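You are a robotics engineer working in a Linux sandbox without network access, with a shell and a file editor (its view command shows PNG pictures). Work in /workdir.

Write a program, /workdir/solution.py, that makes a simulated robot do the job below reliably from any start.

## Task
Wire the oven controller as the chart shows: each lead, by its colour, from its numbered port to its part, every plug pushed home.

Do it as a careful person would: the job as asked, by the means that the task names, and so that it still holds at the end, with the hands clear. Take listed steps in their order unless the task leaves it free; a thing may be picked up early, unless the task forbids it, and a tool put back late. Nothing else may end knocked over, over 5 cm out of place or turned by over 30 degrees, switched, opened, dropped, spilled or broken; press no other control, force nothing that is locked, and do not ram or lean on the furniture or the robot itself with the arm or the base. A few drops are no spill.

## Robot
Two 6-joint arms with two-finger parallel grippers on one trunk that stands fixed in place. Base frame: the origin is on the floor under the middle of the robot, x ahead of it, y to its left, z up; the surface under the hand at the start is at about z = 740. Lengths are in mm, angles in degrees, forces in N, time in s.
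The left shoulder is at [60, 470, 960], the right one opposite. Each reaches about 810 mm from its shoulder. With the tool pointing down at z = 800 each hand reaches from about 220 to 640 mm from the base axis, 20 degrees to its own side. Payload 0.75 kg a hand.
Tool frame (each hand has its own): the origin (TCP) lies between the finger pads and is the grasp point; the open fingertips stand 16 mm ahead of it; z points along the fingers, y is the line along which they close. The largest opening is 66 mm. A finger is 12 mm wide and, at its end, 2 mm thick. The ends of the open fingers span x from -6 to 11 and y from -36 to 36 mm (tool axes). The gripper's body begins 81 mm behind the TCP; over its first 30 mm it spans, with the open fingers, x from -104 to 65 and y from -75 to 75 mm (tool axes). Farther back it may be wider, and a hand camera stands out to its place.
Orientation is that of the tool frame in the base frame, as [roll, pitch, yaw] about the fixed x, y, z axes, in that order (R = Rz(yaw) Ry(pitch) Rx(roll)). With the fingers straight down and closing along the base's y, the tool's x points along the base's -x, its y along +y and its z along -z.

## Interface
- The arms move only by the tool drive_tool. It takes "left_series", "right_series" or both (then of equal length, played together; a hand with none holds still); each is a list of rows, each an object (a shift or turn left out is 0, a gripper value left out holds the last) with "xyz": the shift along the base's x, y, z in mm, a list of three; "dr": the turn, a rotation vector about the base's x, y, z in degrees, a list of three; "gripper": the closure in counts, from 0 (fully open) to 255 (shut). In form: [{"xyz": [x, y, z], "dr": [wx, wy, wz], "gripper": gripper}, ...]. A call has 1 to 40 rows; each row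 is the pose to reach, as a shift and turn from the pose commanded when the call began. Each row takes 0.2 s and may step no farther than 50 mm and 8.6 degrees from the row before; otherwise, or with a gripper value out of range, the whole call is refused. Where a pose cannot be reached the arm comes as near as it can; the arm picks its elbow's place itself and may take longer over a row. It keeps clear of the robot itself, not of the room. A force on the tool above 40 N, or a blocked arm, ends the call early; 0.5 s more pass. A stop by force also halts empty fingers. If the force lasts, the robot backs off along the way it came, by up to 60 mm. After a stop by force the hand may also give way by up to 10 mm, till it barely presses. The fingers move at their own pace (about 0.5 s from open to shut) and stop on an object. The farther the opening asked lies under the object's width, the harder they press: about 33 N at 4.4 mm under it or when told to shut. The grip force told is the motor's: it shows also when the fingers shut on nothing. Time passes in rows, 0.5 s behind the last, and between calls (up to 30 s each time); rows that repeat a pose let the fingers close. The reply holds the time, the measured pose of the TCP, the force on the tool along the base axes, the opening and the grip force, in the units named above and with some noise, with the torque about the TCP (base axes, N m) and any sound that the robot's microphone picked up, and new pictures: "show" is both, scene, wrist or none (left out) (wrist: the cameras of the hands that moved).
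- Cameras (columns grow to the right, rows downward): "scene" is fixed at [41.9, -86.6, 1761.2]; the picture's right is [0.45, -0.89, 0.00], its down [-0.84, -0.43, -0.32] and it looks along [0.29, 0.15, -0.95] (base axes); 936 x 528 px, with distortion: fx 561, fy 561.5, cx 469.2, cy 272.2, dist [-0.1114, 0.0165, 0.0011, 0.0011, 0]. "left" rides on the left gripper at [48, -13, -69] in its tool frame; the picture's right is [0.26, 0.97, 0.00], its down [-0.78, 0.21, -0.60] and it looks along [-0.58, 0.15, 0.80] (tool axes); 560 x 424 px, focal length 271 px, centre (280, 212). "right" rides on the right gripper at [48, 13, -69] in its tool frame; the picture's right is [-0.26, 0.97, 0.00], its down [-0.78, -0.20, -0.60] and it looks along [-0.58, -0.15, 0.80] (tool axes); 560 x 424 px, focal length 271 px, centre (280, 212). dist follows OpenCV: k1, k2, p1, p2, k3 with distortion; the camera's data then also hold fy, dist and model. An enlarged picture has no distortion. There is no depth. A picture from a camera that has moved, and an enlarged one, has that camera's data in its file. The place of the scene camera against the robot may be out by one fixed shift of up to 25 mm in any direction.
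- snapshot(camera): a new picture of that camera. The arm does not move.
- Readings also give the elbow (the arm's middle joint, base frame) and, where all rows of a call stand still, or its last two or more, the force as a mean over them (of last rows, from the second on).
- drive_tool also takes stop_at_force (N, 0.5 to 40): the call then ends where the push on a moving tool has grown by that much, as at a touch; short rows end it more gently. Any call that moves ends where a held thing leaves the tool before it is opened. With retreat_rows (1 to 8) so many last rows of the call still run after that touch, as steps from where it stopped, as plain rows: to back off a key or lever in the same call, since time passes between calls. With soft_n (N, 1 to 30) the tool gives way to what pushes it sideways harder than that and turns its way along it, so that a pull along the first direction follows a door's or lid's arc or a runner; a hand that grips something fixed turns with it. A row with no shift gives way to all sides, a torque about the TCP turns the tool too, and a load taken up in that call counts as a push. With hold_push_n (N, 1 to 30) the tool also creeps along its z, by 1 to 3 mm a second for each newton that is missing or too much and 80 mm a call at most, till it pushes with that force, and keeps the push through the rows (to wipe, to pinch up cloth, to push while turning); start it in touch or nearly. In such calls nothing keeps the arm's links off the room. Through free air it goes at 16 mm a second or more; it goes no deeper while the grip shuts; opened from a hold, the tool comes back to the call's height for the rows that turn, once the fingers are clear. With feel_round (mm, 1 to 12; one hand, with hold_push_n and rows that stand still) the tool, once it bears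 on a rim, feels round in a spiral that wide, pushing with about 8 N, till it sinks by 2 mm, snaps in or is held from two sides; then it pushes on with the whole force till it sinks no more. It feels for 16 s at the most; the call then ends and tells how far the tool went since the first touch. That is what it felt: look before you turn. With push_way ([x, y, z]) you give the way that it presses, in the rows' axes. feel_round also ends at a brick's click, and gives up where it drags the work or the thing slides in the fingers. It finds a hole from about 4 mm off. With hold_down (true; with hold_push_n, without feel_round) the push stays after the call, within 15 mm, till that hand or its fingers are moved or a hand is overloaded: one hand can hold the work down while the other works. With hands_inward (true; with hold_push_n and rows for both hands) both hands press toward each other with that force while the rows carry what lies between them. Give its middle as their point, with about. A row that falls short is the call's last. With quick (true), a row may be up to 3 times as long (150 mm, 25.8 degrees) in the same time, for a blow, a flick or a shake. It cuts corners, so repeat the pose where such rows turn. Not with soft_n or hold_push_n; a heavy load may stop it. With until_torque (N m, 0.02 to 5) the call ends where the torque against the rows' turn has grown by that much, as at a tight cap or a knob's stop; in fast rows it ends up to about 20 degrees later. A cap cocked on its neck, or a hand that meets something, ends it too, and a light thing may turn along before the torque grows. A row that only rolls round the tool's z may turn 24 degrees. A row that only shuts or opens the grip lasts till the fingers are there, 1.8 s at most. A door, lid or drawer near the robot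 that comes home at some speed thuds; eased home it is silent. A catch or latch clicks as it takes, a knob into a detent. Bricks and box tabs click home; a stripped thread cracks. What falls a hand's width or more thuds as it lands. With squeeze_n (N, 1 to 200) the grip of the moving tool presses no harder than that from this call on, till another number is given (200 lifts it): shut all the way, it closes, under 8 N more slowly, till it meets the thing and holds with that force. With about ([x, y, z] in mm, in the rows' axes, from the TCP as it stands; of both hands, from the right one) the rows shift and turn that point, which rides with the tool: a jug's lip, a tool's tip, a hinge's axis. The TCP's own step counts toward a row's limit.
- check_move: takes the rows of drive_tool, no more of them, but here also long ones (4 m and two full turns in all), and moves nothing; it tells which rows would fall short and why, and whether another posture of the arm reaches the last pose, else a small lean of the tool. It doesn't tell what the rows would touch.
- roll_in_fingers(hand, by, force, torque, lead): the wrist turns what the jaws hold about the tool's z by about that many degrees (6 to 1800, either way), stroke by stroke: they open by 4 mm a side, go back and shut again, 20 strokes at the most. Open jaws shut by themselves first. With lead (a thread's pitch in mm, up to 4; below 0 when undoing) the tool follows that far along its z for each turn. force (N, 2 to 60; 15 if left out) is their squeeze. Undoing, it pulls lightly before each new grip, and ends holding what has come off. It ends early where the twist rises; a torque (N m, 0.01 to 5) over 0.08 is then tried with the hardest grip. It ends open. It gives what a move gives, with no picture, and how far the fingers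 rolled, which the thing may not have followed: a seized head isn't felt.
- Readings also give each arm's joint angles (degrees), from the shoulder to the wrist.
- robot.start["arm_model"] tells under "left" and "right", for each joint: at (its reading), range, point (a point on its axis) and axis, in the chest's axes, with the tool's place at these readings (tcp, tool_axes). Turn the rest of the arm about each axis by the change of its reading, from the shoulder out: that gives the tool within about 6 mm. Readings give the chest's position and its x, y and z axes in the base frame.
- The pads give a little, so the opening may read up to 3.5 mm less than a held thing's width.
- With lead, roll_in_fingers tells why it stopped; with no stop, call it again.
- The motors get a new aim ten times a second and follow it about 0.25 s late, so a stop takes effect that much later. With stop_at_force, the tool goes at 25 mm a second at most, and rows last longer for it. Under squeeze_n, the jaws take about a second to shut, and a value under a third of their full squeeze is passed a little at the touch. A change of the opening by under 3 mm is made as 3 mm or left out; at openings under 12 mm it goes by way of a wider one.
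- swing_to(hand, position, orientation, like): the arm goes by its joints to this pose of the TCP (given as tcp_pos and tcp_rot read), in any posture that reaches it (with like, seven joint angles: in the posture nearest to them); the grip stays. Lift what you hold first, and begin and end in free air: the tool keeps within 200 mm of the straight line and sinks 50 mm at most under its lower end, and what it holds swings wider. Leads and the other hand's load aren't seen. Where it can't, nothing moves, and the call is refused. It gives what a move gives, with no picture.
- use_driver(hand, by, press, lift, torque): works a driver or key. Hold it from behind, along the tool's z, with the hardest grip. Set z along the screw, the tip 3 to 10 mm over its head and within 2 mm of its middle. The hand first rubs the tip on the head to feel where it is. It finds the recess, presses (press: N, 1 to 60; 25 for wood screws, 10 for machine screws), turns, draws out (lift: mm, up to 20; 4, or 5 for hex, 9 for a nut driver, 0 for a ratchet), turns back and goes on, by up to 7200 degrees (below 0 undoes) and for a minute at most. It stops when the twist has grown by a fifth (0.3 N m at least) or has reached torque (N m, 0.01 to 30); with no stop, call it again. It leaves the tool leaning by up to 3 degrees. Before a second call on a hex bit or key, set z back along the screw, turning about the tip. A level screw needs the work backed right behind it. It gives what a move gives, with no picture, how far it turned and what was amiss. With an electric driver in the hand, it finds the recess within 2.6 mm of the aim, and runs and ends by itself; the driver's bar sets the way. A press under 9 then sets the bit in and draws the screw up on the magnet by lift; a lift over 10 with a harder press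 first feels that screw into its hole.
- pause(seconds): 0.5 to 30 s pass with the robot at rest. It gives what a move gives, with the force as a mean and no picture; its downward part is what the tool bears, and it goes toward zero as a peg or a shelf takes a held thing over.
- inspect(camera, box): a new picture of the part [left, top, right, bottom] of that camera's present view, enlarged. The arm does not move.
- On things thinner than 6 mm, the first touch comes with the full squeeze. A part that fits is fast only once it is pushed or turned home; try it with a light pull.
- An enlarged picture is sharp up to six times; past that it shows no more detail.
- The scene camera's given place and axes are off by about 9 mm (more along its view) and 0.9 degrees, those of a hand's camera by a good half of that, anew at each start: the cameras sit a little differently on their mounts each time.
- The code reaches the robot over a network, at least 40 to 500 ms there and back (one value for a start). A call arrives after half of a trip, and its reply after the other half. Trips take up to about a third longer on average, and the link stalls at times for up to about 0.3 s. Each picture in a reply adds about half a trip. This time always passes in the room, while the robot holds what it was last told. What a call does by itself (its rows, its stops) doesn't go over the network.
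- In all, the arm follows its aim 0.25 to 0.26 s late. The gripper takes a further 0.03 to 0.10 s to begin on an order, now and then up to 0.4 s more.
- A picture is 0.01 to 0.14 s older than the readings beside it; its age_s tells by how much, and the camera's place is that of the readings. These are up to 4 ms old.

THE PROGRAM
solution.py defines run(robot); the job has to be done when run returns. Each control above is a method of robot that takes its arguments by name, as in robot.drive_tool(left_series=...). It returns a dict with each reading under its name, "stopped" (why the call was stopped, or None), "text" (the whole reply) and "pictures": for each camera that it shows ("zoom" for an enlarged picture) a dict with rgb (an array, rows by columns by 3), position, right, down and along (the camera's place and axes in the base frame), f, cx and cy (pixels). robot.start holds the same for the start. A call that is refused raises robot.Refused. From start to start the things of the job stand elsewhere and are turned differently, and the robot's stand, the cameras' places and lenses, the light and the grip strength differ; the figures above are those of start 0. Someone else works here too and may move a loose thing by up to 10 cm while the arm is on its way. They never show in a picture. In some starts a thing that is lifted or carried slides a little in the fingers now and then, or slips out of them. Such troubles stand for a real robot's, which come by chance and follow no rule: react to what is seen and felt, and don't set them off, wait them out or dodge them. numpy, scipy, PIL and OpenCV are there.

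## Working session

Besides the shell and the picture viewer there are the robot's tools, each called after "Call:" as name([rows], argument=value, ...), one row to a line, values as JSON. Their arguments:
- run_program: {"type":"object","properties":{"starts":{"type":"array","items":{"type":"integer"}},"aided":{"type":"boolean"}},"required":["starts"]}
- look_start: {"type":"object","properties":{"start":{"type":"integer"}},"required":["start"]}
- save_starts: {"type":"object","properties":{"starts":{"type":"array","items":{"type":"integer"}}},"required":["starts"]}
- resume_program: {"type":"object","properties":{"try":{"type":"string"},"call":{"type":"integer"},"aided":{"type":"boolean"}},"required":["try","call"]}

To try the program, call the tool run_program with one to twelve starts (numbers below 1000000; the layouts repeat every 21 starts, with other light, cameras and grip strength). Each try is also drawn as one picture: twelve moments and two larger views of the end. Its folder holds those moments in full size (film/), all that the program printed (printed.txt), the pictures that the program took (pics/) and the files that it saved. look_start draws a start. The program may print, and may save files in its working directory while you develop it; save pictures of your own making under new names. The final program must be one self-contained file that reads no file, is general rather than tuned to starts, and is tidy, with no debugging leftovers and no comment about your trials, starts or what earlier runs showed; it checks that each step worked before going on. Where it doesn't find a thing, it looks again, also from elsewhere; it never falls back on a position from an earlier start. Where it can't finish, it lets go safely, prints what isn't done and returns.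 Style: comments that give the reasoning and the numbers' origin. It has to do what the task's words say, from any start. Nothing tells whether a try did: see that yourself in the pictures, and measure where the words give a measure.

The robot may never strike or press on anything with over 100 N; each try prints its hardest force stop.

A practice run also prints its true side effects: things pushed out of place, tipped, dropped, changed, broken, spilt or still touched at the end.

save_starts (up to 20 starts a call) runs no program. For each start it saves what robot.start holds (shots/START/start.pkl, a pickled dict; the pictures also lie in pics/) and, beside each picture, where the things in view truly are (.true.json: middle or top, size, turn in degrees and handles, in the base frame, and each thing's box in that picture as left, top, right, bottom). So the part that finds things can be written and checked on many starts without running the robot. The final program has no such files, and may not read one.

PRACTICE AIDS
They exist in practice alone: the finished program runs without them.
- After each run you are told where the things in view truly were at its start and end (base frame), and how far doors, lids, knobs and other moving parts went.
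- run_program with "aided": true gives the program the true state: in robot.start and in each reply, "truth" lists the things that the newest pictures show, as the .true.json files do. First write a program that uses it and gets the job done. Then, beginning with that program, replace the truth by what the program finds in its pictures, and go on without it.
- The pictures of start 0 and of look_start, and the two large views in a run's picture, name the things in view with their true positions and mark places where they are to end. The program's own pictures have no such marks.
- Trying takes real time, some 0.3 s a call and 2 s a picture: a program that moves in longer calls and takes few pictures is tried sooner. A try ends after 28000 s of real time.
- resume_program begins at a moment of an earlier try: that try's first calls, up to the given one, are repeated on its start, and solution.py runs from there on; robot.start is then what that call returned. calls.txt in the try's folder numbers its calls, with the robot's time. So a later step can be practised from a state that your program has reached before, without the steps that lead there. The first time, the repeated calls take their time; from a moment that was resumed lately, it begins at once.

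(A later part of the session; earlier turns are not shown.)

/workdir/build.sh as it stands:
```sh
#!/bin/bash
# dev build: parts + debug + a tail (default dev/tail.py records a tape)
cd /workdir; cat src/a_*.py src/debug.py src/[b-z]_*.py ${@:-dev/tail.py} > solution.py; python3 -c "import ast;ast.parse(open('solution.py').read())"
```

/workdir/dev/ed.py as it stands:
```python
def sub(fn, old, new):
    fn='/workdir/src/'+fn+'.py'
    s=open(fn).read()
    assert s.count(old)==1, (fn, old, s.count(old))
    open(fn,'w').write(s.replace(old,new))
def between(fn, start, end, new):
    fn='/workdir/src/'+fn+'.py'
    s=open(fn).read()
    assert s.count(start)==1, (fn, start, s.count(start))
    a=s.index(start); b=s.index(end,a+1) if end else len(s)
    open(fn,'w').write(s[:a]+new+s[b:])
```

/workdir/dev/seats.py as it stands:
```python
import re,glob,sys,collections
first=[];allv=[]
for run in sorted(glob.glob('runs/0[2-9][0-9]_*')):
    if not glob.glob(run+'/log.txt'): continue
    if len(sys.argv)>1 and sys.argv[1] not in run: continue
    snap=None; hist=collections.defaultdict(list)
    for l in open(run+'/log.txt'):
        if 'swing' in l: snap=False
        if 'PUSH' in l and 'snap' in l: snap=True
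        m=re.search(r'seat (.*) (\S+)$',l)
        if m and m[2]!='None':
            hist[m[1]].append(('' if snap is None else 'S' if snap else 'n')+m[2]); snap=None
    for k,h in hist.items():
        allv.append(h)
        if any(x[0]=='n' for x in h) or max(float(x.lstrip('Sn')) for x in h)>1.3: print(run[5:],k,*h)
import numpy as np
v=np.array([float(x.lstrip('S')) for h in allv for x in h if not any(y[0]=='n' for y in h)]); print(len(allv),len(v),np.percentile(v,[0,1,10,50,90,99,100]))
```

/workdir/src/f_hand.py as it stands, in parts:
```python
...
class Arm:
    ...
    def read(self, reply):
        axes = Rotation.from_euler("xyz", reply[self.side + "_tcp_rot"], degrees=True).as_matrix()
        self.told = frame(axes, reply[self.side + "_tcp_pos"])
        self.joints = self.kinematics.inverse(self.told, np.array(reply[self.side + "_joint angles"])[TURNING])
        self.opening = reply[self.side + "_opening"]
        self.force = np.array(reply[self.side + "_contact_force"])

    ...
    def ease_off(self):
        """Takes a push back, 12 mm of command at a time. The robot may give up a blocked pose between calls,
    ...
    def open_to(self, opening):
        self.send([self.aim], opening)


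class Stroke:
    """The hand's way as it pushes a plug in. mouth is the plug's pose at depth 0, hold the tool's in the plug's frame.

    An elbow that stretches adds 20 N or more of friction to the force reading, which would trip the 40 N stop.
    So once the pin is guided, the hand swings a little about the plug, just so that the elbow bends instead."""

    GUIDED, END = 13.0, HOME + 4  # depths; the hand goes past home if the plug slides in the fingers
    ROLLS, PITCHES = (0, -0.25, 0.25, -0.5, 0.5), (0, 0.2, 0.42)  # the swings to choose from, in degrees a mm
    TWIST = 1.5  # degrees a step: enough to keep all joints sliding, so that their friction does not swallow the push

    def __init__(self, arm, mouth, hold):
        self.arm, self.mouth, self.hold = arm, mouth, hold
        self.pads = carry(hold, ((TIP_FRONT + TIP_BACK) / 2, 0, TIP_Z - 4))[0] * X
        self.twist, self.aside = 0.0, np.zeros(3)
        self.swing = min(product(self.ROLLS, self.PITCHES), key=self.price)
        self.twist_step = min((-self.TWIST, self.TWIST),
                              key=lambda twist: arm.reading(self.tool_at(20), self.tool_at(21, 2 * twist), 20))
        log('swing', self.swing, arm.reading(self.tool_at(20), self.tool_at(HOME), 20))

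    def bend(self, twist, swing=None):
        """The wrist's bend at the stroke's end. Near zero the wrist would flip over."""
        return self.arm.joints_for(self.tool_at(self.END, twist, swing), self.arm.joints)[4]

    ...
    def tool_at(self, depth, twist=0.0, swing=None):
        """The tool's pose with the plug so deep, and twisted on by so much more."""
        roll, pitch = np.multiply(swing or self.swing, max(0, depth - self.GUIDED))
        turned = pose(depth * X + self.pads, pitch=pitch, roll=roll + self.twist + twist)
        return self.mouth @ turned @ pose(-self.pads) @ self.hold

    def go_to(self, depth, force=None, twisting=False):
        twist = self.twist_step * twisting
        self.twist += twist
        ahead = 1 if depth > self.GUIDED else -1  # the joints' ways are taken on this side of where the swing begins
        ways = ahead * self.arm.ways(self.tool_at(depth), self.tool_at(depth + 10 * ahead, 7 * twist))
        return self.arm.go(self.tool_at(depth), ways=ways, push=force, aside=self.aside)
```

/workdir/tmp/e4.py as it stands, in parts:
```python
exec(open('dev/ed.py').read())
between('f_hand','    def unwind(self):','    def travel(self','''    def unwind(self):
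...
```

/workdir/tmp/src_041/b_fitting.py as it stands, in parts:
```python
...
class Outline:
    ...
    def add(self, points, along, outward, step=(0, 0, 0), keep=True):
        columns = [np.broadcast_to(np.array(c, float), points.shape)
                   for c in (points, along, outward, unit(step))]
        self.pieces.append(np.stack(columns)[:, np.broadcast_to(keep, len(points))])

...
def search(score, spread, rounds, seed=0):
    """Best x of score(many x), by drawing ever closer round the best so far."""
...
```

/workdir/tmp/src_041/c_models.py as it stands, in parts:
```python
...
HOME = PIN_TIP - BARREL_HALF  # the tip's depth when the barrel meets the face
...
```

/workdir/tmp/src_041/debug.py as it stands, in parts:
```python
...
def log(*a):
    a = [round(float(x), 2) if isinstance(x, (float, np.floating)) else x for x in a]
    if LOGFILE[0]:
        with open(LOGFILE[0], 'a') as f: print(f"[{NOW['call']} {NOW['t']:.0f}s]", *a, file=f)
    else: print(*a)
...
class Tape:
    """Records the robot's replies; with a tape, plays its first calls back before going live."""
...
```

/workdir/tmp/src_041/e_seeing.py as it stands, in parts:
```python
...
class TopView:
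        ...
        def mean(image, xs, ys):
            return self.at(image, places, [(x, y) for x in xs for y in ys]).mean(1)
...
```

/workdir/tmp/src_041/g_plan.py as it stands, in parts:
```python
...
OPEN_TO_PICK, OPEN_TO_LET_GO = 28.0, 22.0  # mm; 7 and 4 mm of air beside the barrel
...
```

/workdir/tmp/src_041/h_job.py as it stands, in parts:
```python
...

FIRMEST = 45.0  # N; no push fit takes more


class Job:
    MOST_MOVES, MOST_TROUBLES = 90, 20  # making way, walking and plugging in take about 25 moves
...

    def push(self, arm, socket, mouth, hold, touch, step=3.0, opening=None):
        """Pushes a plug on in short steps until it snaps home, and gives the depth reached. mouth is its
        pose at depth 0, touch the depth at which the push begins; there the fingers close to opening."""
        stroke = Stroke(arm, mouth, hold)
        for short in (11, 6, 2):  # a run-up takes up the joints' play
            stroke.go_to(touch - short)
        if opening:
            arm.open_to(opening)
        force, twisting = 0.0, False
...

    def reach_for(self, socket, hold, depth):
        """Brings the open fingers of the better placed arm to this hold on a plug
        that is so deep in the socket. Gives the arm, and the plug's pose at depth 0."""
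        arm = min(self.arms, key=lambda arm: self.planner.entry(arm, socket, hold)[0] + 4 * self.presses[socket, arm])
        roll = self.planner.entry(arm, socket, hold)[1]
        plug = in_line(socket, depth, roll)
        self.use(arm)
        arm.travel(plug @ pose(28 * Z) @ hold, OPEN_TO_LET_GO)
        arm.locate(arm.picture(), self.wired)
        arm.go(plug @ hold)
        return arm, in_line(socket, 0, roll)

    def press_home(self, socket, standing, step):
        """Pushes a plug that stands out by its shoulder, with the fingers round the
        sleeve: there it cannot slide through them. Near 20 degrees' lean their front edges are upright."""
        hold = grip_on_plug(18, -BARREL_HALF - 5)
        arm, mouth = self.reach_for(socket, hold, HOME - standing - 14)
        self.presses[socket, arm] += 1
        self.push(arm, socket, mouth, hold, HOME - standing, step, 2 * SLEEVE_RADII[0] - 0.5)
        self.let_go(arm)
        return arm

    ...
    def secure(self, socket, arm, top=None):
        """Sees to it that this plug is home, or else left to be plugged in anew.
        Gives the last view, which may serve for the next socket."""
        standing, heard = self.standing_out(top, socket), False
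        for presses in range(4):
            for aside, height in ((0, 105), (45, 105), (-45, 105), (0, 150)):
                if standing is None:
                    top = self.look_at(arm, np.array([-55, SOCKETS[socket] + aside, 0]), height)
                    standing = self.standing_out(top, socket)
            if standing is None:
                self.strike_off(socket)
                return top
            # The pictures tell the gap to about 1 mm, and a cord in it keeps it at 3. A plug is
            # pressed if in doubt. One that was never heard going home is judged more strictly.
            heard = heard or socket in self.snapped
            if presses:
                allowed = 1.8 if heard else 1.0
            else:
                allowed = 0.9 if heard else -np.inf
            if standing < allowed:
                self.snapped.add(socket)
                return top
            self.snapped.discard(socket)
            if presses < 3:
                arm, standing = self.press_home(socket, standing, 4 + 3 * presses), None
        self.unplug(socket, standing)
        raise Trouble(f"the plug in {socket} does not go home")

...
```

```bash
cd /workdir; cat > tmp/p.py <<'EOF'
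exec(open('dev/ed.py').read())
sub('h_job', '''
FIRMEST = 45.0  # N; no push fit takes more

''', '''
''')
between('h_job', '    def push(self', '    def reach_for', '''    def push(self, arm, socket, mouth, hold, touch, opening=None):
        """Pushes a plug on in short steps until it snaps home, and gives the depth reached. mouth is its
        pose at depth 0, touch the depth at which the push begins; there the fingers close to opening."""
        stroke = Stroke(arm, mouth, hold)
        for short in (11, 6, 2):  # a run-up takes up the joints' play
            stroke.go_to(touch - short)
        if opening:
            arm.open_to(opening)
        force, twisting = 0.0, False
        for _ in range(stroke.MOST_WIGGLES + 30):
            before = stroke.depth()
            reply = stroke.go_to(before + 3, force, twisting)
            depth = stroke.depth()
            log('PUSH', force, np.r_[depth, stroke.aside()[1:]], stroke.twist, reply.get('heard'), arm.force, stroke.wiggles)
            if "snap" in (reply.get("heard") or ""):
                self.snapped.add(socket)
                if not reply["stopped"]:  # it snaps up to 2 mm before the barrel meets the face
                    reply = stroke.go_to(depth + 3, np.clip(force + 3, 22, 28))
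                break
            on_the_face = depth < min(5, before + 1) and force > 7
            if reply["stopped"] or depth > stroke.END or stroke.wiggles == stroke.MOST_WIGGLES or on_the_face:
                break
            force = np.clip(force + 1.2 * (before + 3 - depth), 0, stroke.firmest())  # the arm gives by a mm for 1.2 N
            stroke.wiggles += depth < before + 1 and force == stroke.firmest()
            # The socket's spring takes 11 to 21 N from 19 mm on. A plug that sticks there is twisted, as room allows.
            room = self.planner.room(stroke.tool_at(HOME, stroke.twist_step), OPEN_TO_LET_GO, socket)
            sticks = 15 < depth < before + 1.5 and force > 12 and abs(stroke.twist) < 12
            twisting = sticks and np.isfinite(room) and stroke.bend(stroke.twist_step) > 10
        if not reply["stopped"]:
            arm.ease_off()
        return stroke.depth()

''')
sub('h_job', "def press_home(self, socket, standing, step):", "def press_home(self, socket, standing):")
sub('h_job', "HOME - standing, step, 2 *", "HOME - standing, 2 *")
sub('h_job', "self.press_home(socket, standing, 4 + 3 * presses)", "self.press_home(socket, standing)")
sub('f_hand', "        self.twist, self.aside = 0.0, np.zeros(3)\n", "        self.twist, self.wiggles = 0.0, 0\n")
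sub('f_hand', "aside=self.aside)", "aside=self.aside())")
sub('f_hand', "    TWIST = 1.5", "    MOST_WIGGLES = 48\n    TWIST = 1.5")
sub('f_hand', '''    def go_to(self, depth''', '''    def firmest(self):
        """The socket's spring takes 11 to 21 N. The push grows only slowly past that, as force tightens a jam."""
        return 20 + self.wiggles / 4

    def aside(self):
        """The force across the pin. It sweeps to and fro, eight steps along each line: up, sideways, then askew."""
        angle = np.radians((90, 0, 45, 135)[self.wiggles // 8 % 4])
        return 0.6 * self.firmest() * np.sin(np.pi * self.wiggles / 4) * (np.cos(angle) * Y + np.sin(angle) * Z)

    def go_to(self, depth''')
EOF
python3 tmp/p.py
cat > dev/tail_ab.py <<'EOF'


plain_stroke = Stroke.__init__
COIN = np.random.default_rng()
def stroke_init(self, *a):
    self.TWIST = 1.5 * COIN.integers(2)
    plain_stroke(self, *a)
    log('AB', self.TWIST)
Stroke.__init__ = stroke_init
plain_run = run
def run(robot):
    plain_run(Tape(robot))
EOF
cat > dev/wig.py <<'EOF'
# statistics of the pushes: wiggles needed, and the side force at which a stalled plug moved on
import re,glob,sys,collections,numpy as np
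P=[]
for run in sorted(sum((glob.glob(f'runs/{p}_*') for p in sys.argv[1:]),[])):
    cur=None; entry=None
    for l in open(run+'/log.txt'):
        m=re.search(r'send (\w+) ',l)
        if m:
            side=m[1]
            if cur and 'stopped' in l: cur['stop']=(re.search(r'limit at (\d+)|blocked|left the',l) or ['?'])[0]
        m=re.search(r'entry (.*) (\S+) (\S+)$',l)
        if m: entry=m[1]
        m=re.search(r'\[(\d+) .*swing (\(.*\))',l)
        if m: cur=dict(run=run[5:],n=int(m[1]),side=side,entry=entry or 'press',swing=m[2],rows=[],stop='',snap=False,ab=None); P.append(cur); entry=None
        m=re.search(r'AB (\S+)',l)
        if m: cur['ab']=float(m[1])
        m=re.search(r'PUSH (\S+) \[([^\]]*)\] (\S+) (\S+) \[([^\]]*)\] (\d+)',l)
        if m: cur['rows'].append([float(m[1]),*map(float,m[2].split()),float(m[3]),np.linalg.norm(np.array(m[5].split(),float)),int(m[6])]); cur['snap']|=m[4]=='snap'
        if 'seat' in l: cur=None
P=[p for p in P if p['rows'] and max(r[1] for r in p['rows'])>10]
for ab in sorted({p['ab'] for p in P},key=str):
    for kind in ('port','part','press'):
        v=[p for p in P if p['ab']==ab and kind==('port' if 'port' in p['entry'] else 'press' if p['entry']=='press' else 'part')]
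        if v: print(ab,kind,len(v),'miss',sum(not p['snap'] for p in v),'wiggles',sorted(int(p['rows'][-1][6]) for p in v if p['rows'][-1][6]),'read90',np.percentile([max(r[5] for r in p['rows']) for p in v],90).round())
for p in P:
    if not p['snap']: r=p['rows'][-1]; print('MISS',p['run'],p['n'],p['entry'],p['side'],p['swing'],p['ab'],f"F{r[0]:.0f} d{r[1]:.1f} w{r[6]} a{r[2]:.0f},{r[3]:.0f}",p['stop'])
G=collections.defaultdict(list)
for p in P:
    R=np.array(p['rows'])
    for a,b in zip(R,R[1:]):
        if b[6]>a[6]: G[(round(b[2]/7)*(1 if p['side']=='left' else -1),round(b[3]/7))].append(b[1]-a[1])
print('advance by (inward, up)/7N:',{k:(len(v),round(float(np.mean(v)),1)) for k,v in sorted(G.items()) if len(v)>=3})
EOF
./build.sh dev/tail_ab.py; rm -rf tmp/src_047; cp -r src tmp/src_047
```

```text
(no output)
```

Call:
run_program(starts=[175,179,129,133,152,173,176,154], aided=true)

```text
start 175: the program ran to its end; ended at 1740 s after 1055 calls; force stops 0; side effects: none; picture: runs/047_start175/film.png
truly, at the start (base frame, mm): red lead middle [317.0, 230.0, 743.0]; red plug middle [413.0, 319.0, 747.0], turned -58.0 degrees; red plug middle [440.0, 275.0, 747.0], turned -58.0 degrees; white lead middle [299.0, 86.0, 744.0]; white plug middle [402.0, 170.0, 747.0], turned -62.0 degrees; white plug middle [426.0, 124.0, 747.0], turned -61.0 degrees; blue lead middle [264.0, 104.0, 744.0]; blue plug middle [390.0, 57.0, 747.0], turned -121.0 degrees; blue plug middle [357.0, 19.0, 747.0], turned -121.0 degrees; yellow lead middle [322.0, -140.0, 743.0]; yellow plug middle [451.0, -169.0, 747.0], turned -114.0 degrees; yellow plug middle [430.0, -216.0, 747.0], turned -114.0 degrees; green lead middle [293.0, -333.0, 743.0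]; green plug middle [414.0, -285.0, 747.0], turned -80.0 degrees; green plug middle [423.0, -336.0, 747.0], turned -80.0 degrees
truly, at the end (base frame, mm): red lead middle [383.0, -127.0, 757.0]; red plug middle [491.0, 20.0, 780.0], turned -90.0 degrees; red plug middle [491.0, -280.0, 780.0], turned -90.0 degrees; white lead middle [384.0, -215.0, 760.0]; white plug middle [491.0, -375.0, 780.0], turned 90.0 degrees; white plug middle [491.0, -60.0, 780.0], turned 90.0 degrees; blue lead middle [380.0, -38.0, 757.0]; blue plug middle [491.0, -175.0, 780.0], turned 90.0 degrees; blue plug middle [491.0, 100.0, 780.0], turned 90.0 degrees; yellow lead middle [368.0, 85.0, 756.0]; yellow plug middle [491.0, 205.0, 780.0], turned -90.0 degrees; yellow plug middle [491.0, -20.0, 780.0], turned -90.0 degrees; green lead middle [376.0, 194.0, 758.0]; green plug middle [491.0, 330.0, 780.0], turned -90.0 degrees; green plug middle [491.0, 60.0, 780.0], turned -90.0 degrees
All ten plugs are home.

start 179: the program ran to its end; ended at 1677 s after 1093 calls; force stops 1, the hardest at 40 N; side effects: none; picture: runs/047_start179/film.png
truly, at the start (base frame, mm): red lead middle [323.0, 230.0, 743.0]; red plug middle [423.0, 314.0, 747.0], turned -62.0 degrees; red plug middle [449.0, 269.0, 747.0], turned -62.0 degrees; white lead middle [312.0, 176.0, 745.0]; white plug middle [440.0, 145.0, 747.0], turned -114.0 degrees; white plug middle [421.0, 99.0, 747.0], turned -110.0 degrees; blue lead middle [324.0, 9.0, 743.0]; blue plug middle [447.0, -34.0, 747.0], turned -121.0 degrees; blue plug middle [421.0, -78.0, 747.0], turned -121.0 degrees; yellow lead middle [301.0, -144.0, 743.0]; yellow plug middle [430.0, -172.0, 747.0], turned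 -113.0 degrees; yellow plug middle [410.0, -219.0, 747.0], turned -113.0 degrees; green lead middle [314.0, -292.0, 743.0]; green plug middle [444.0, -301.0, 747.0], turned -105.0 degrees; green plug middle [431.0, -351.0, 747.0], turned -105.0 degrees; wiring chart middle [748.0, 154.0, 873.0], turned -102.0 degrees
truly, at the end (base frame, mm): red lead middle [383.0, -127.0, 756.0]; red plug middle [491.0, 20.0, 780.0], turned -90.0 degrees; red plug middle [491.0, -280.0, 780.0], turned -90.0 degrees; white lead middle [420.0, -213.0, 766.0]; white plug middle [491.0, -60.0, 780.0], turned -89.0 degrees; blue lead middle [378.0, -36.0, 755.0]; blue plug middle [491.0, 100.0, 780.0], turned -90.0 degrees; blue plug middle [491.0, -175.0, 780.0], turned -90.0 degrees; yellow lead middle [368.0, 90.0, 756.0]; yellow plug middle [491.0, 205.0, 780.0], turned -90.0 degrees; yellow plug middle [491.0, -20.0, 780.0], turned -90.0 degrees; green lead middle [376.0, 192.0, 758.0]; green plug middle [491.0, 330.0, 780.0], turned -90.0 degrees; green plug middle [491.0, 60.0, 780.0], turned -90.0 degrees
All ten plugs are home.

start 129: the program ran to its end; ended at 1399 s after 1001 calls; force stops 2, the hardest at 40 N; side effects: none; picture: runs/047_start129/film.png
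truly, at the start (base frame, mm): red lead middle [323.0, 383.0, 743.0]; red plug middle [453.0, 390.0, 747.0], turned -98.0 degrees; red plug middle [446.0, 339.0, 747.0], turned -98.0 degrees; white lead middle [321.0, 132.0, 743.0]; white plug middle [423.0, 207.0, 747.0], turned -62.0 degrees; white plug middle [452.0, 171.0, 747.0], turned -67.0 degrees; blue lead middle [281.0, 3.0, 743.0]; blue plug middle [407.0, -4.0, 747.0], turned -106.0 degrees; blue plug middle [402.0, -57.0, 747.0], turned -106.0 degrees; yellow lead middle [323.0, -122.0, 743.0]; yellow plug middle [454.0, -144.0, 747.0], turned -111.0 degrees; yellow plug middle [435.0, -192.0, 747.0], turned -111.0 degrees; green lead middle [306.0, -307.0, 743.0]; green plug middle [436.0, -307.0, 747.0], turned -102.0 degrees; green plug middle [426.0, -358.0, 747.0], turned -102.0 degrees
truly, at the end (base frame, mm): red lead middle [382.0, -127.0, 759.0]; red plug middle [491.0, 20.0, 780.0], turned -90.0 degrees; red plug middle [491.0, -280.0, 780.0], turned -90.0 degrees; white lead middle [384.0, -216.0, 756.0]; white plug middle [491.0, -60.0, 780.0], turned -90.0 degrees; white plug middle [491.0, -375.0, 780.0], turned -90.0 degrees; blue lead middle [378.0, -36.0, 755.0]; blue plug middle [491.0, 100.0, 780.0], turned -90.0 degrees; blue plug middle [491.0, -175.0, 780.0], turned -90.0 degrees; yellow lead middle [368.0, 94.0, 756.0]; yellow plug middle [491.0, 205.0, 780.0], turned -90.0 degrees; yellow plug middle [491.0, -20.0, 780.0], turned -90.0 degrees; green lead middle [376.0, 191.0, 758.0]; green plug middle [491.0, 330.0, 780.0], turned -90.0 degrees; green plug middle [491.0, 60.0, 780.0], turned -90.0 degrees
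All ten plugs are home.

start 133: the program ran to its end; ended at 1441 s after 1094 calls; force stops 1, the hardest at 42 N; side effects: none; picture: runs/047_start133/film.png
truly, at the start (base frame, mm): red lead middle [317.0, 230.0, 743.0]; red plug middle [413.0, 319.0, 747.0], turned -58.0 degrees; red plug middle [440.0, 275.0, 747.0], turned -58.0 degrees; white lead middle [299.0, 86.0, 744.0]; white plug middle [402.0, 170.0, 747.0], turned -62.0 degrees; white plug middle [426.0, 124.0, 747.0], turned -61.0 degrees; blue lead middle [264.0, 104.0, 744.0]; blue plug middle [390.0, 57.0, 747.0], turned -121.0 degrees; blue plug middle [357.0, 19.0, 747.0], turned -121.0 degrees; yellow lead middle [322.0, -140.0, 743.0]; yellow plug middle [451.0, -169.0, 747.0], turned -114.0 degrees; yellow plug middle [430.0, -216.0, 747.0], turned -114.0 degrees; green lead middle [293.0, -333.0, 743.0]; green plug middle [414.0, -285.0, 747.0], turned -80.0 degrees; green plug middle [423.0, -336.0, 747.0], turned -80.0 degrees
truly, at the end (base frame, mm): red lead middle [382.0, -128.0, 757.0]; red plug middle [491.0, 20.0, 780.0], turned -90.0 degrees; red plug middle [491.0, -280.0, 780.0], turned -90.0 degrees; white lead middle [384.0, -217.0, 760.0]; white plug middle [491.0, -375.0, 780.0], turned 90.0 degrees; white plug middle [491.0, -60.0, 780.0], turned 90.0 degrees; blue lead middle [379.0, -38.0, 758.0]; blue plug middle [491.0, -175.0, 780.0], turned 90.0 degrees; blue plug middle [491.0, 100.0, 780.0], turned 90.0 degrees; yellow lead middle [368.0, 91.0, 756.0]; yellow plug middle [491.0, 205.0, 780.0], turned -90.0 degrees; yellow plug middle [491.0, -20.0, 780.0], turned -90.0 degrees; green lead middle [376.0, 193.0, 758.0];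 green plug middle [491.0, 330.0, 780.0], turned -90.0 degrees; green plug middle [491.0, 60.0, 780.0], turned -90.0 degrees
All ten plugs are home.

start 152: the program ran to its end; ended at 1476 s after 1153 calls; force stops 1, the hardest at 40 N; side effects: none; picture: runs/047_start152/film.png
truly, at the start (base frame, mm): red lead middle [310.0, 274.0, 744.0]; red plug middle [438.0, 301.0, 747.0], turned -89.0 degrees; red plug middle [439.0, 250.0, 747.0], turned -91.0 degrees; white lead middle [328.0, 194.0, 743.0]; white plug middle [460.0, 184.0, 747.0], turned -105.0 degrees; white plug middle [446.0, 134.0, 747.0], turned -105.0 degrees; blue lead middle [320.0, -49.0, 743.0]; blue plug middle [447.0, -20.0, 747.0], turned -89.0 degrees; blue plug middle [448.0, -72.0, 747.0], turned -89.0 degrees; yellow lead middle [265.0, -182.0, 743.0]; yellow plug middle [394.0, -146.0, 747.0], turned -87.0 degrees; yellow plug middle [396.0, -197.0, 747.0], turned -85.0 degrees; green lead middle [305.0, -227.0, 744.0]; green plug middle [433.0, -247.0, 747.0], turned -107.0 degrees; green plug middle [419.0, -293.0, 747.0], turned -114.0 degrees
truly, at the end (base frame, mm): red lead middle [382.0, -129.0, 758.0]; red plug middle [491.0, -280.0, 780.0], turned -90.0 degrees; white lead middle [384.0, -217.0, 756.0]; white plug middle [491.0, -375.0, 780.0], turned -90.0 degrees; blue lead middle [379.0, -38.0, 754.0]; blue plug middle [491.0, 100.0, 780.0], turned -90.0 degrees; yellow lead middle [399.0, 83.0, 766.0]; yellow plug middle [491.0, 205.0, 780.0], turned -90.0 degrees; green lead middle [376.0, 192.0, 756.0]; green plug middle [491.0, 330.0, 780.0], turned -90.0 degrees; green plug middle [491.0, 60.0, 780.0], turned -90.0 degrees
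Trying again: the green plug does not sit well in the fingers
All ten plugs are home.

start 173: the program ran to its end; ended at 1601 s after 1070 calls; force stops 1, the hardest at 40 N; side effects: none; picture: runs/047_start173/film.png
truly, at the start (base frame, mm): red lead middle [310.0, 274.0, 744.0]; red plug middle [438.0, 301.0, 747.0], turned -89.0 degrees; red plug middle [439.0, 249.0, 747.0], turned -91.0 degrees; white lead middle [328.0, 194.0, 743.0]; white plug middle [460.0, 184.0, 747.0], turned -105.0 degrees; white plug middle [446.0, 134.0, 747.0], turned -105.0 degrees; blue lead middle [320.0, -49.0, 743.0]; blue plug middle [447.0, -20.0, 747.0], turned -89.0 degrees; blue plug middle [448.0, -72.0, 747.0], turned -89.0 degrees; yellow lead middle [265.0, -182.0, 743.0]; yellow plug middle [394.0, -146.0, 747.0], turned -87.0 degrees; yellow plug middle [396.0, -197.0, 747.0], turned -85.0 degrees; green lead middle [305.0, -227.0, 744.0]; green plug middle [433.0, -247.0, 747.0], turned -107.0 degrees; green plug middle [419.0, -293.0, 747.0], turned -114.0 degrees; wiring chart middle [750.0, 68.0, 873.0], turned -102.0 degrees
truly, at the end (base frame, mm): red lead middle [382.0, -128.0, 758.0]; red plug middle [491.0, 20.0, 780.0], turned -90.0 degrees; red plug middle [491.0, -280.0, 780.0], turned -90.0 degrees; white lead middle [384.0, -216.0, 756.0]; white plug middle [491.0, -60.0, 780.0], turned -90.0 degrees; white plug middle [491.0, -375.0, 780.0], turned -90.0 degrees; blue lead middle [378.0, -36.0, 755.0]; blue plug middle [491.0, 100.0, 780.0], turned -90.0 degrees; blue plug middle [491.0, -175.0, 780.0], turned -90.0 degrees; yellow lead middle [368.0, 91.0, 761.0]; yellow plug middle [491.0, -20.0, 780.0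], turned 90.0 degrees; yellow plug middle [491.0, 205.0, 780.0], turned 90.0 degrees; green lead middle [376.0, 191.0, 758.0]; green plug middle [491.0, 330.0, 780.0], turned -90.0 degrees; green plug middle [491.0, 60.0, 780.0], turned -90.0 degrees
All ten plugs are home.

start 176: the program ran to its end; ended at 1316 s after 1019 calls; force stops 1, the hardest at 40 N; side effects: none; picture: runs/047_start176/film.png
truly, at the start (base frame, mm): red lead middle [282.0, 313.0, 742.0]; red plug middle [412.0, 324.0, 747.0], turned -97.0 degrees; red plug middle [406.0, 272.0, 747.0], turned -97.0 degrees; white lead middle [366.0, 175.0, 743.0]; white plug middle [493.0, 137.0, 747.0], turned -118.0 degrees; white plug middle [468.0, 91.0, 747.0], turned -118.0 degrees; blue lead middle [337.0, -44.0, 743.0]; blue plug middle [449.0, 24.0, 747.0], turned -70.0 degrees; blue plug middle [466.0, -25.0, 747.0], turned -70.0 degrees; yellow lead middle [360.0, -188.0, 743.0]; yellow plug middle [486.0, -147.0, 747.0], turned -83.0 degrees; yellow plug middle [493.0, -197.0, 747.0], turned -88.0 degrees; green lead middle [379.0, -246.0, 744.0]; green plug middle [509.0, -251.0, 747.0], turned -103.0 degrees; green plug middle [497.0, -302.0, 747.0], turned -102.0 degrees
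truly, at the end (base frame, mm): red lead middle [432.0, -130.0, 757.0]; red plug middle [541.0, -280.0, 780.0], turned -90.0 degrees; white lead middle [450.0, -215.0, 770.0]; white plug middle [541.0, -375.0, 780.0], turned -90.0 degrees; white plug middle [541.0, -60.0, 780.0], turned -90.0 degrees; blue lead middle [429.0, -38.0, 755.0]; blue plug middle [541.0, 100.0, 780.0], turned -90.0 degrees; blue plug middle [541.0, -175.0, 780.0], turned -90.0 degrees; yellow lead middle [418.0, 90.0, 759.0]; yellow plug middle [541.0, 205.0, 780.0], turned 90.0 degrees; green lead middle [425.0, 192.0, 757.0]; green plug middle [541.0, 330.0, 780.0], turned -90.0 degrees; green plug middle [541.0, 60.0, 780.0], turned -90.0 degrees
All ten plugs are home.

start 154: the program ran to its end; ended at 1374 s after 1082 calls; force stops 1, the hardest at 40 N; side effects: none; picture: runs/047_start154/film.png
truly, at the start (base frame, mm): red lead middle [317.0, 230.0, 743.0]; red plug middle [413.0, 319.0, 747.0], turned -58.0 degrees; red plug middle [440.0, 275.0, 747.0], turned -58.0 degrees; white lead middle [299.0, 86.0, 744.0]; white plug middle [402.0, 170.0, 747.0], turned -62.0 degrees; white plug middle [426.0, 124.0, 747.0], turned -61.0 degrees; blue lead middle [264.0, 104.0, 744.0]; blue plug middle [390.0, 57.0, 747.0], turned -121.0 degrees; blue plug middle [357.0, 19.0, 747.0], turned -121.0 degrees; yellow lead middle [322.0, -140.0, 743.0]; yellow plug middle [451.0, -169.0, 747.0], turned -114.0 degrees; yellow plug middle [430.0, -216.0, 747.0], turned -114.0 degrees; green lead middle [293.0, -333.0, 743.0]; green plug middle [414.0, -285.0, 747.0], turned -80.0 degrees; green plug middle [423.0, -336.0, 747.0], turned -80.0 degrees
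truly, at the end (base frame, mm): red lead middle [382.0, -128.0, 757.0]; red plug middle [491.0, 20.0, 780.0], turned -90.0 degrees; white lead middle [384.0, -217.0, 760.0]; white plug middle [491.0, -375.0, 780.0], turned 90.0 degrees; white plug middle [491.0, -60.0, 780.0], turned 90.0 degrees; blue lead middle [379.0, -38.0, 758.0]; blue plug middle [491.0, 100.0, 780.0], turned 90.0 degrees; yellow lead middle [368.0, 90.0, 756.0]; yellow plug middle [491.0, 205.0, 780.0], turned -90.0 degrees; yellow plug middle [491.0, -20.0, 780.0], turned -90.0 degrees; green lead middle [376.0, 193.0, 758.0]; green plug middle [491.0, 330.0, 780.0], turned -90.0 degrees; green plug middle [491.0, 60.0, 780.0], turned -90.0 degrees
All ten plugs are home.
```

```bash
cd /workdir && ls && ls src dev && wc -l src/* && python3 dev/wig.py 047
```

```text
build.sh
dev
lib0.py
mont.py
pics
runs
shots
solution.py
src
start0
tmp
dev:
bench.py
board0.py
common.py
core0.py
desync.py
ed.py
ends.py
final.py
fing0.py
grab.py
held_data.py
held_test.py
hover_data.py
hover_t.py
kin0.py
leads.py
moves.sh
old_e_hand.py
pics.py
play_data.py
play_fit.py
play_fit2.py
plot.py
plug0.py
push.py
pushes.py
pushstat.py
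reach.py
replay.py
seats.py
show.sh
summary.py
survey_data.py
survey_show.py
t1.py
t10.py
t11.py
t12.py
t13.py
t14.py
t15.py
t16.py
t17.py
t18.py
t19.py
t2.py
t20.py
t21.py
t22.py
t23.py
t24.py
t25.py
t26.py
t27.py
t28.py
t29.py
t3.py
t30.py
t31.py
t32.py
t33.py
t34.py
t35.py
t36.py
t37.py
t38.py
t39.py
t4.py
t40.py
t41.py
t42.py
t43.py
t44.py
t45.py
t46.py
t47.py
t48.py
t5.py
t50.py
t51.py
t52.py
t53.py
t54.py
t55.py
t56.py
t57.py
t58.py
t59.py
t6.py
t60.py
t61.py
t62.py
t7.py
t8.py
t9.py
tail.py
tail_ab.py
tail_resume.py
tail_slip.py
texts.py
truth.py
txt.py
wig.py
wrist.py
x1.py
x2.py
x3.py
x4.py
x5.py
x6.py
x_b1.py
x_b2.py
x_b3.py
x_hoist.py
x_press.py
x_press2.py
x_push.py
x_stuck.py

src:
a_geometry.py
b_fitting.py
c_models.py
d_arms.py
debug.py
e_seeing.py
f_hand.py
g_plan.py
h_job.py
    99 src/a_geometry.py
   155 src/b_fitting.py
   278 src/c_models.py
   169 src/d_arms.py
    52 src/debug.py
   262 src/e_seeing.py
   337 src/f_hand.py
   357 src/g_plan.py
   448 src/h_job.py
  2157 total
0.0 port 16 miss 0 wiggles [1, 1, 1, 1, 1, 1, 1, 2, 3] read90 33.0
0.0 part 20 miss 0 wiggles [1, 1, 1, 1, 1, 1] read90 27.0
1.5 port 24 miss 0 wiggles [1, 1, 1, 1, 1, 1, 1, 2, 2] read90 30.0
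1.5 part 20 miss 0 wiggles [1, 1, 1, 2] read90 29.0
advance by (inward, up)/7N: {(0, 1): (29, 3.8), (0, 2): (5, 5.1)}
```

```bash
cd /workdir && python3 dev/seats.py 047_ | tail -70
```

```text
80 160 [-0.93   -0.7887 -0.54   -0.155   0.15    0.4982  0.53  ]
```

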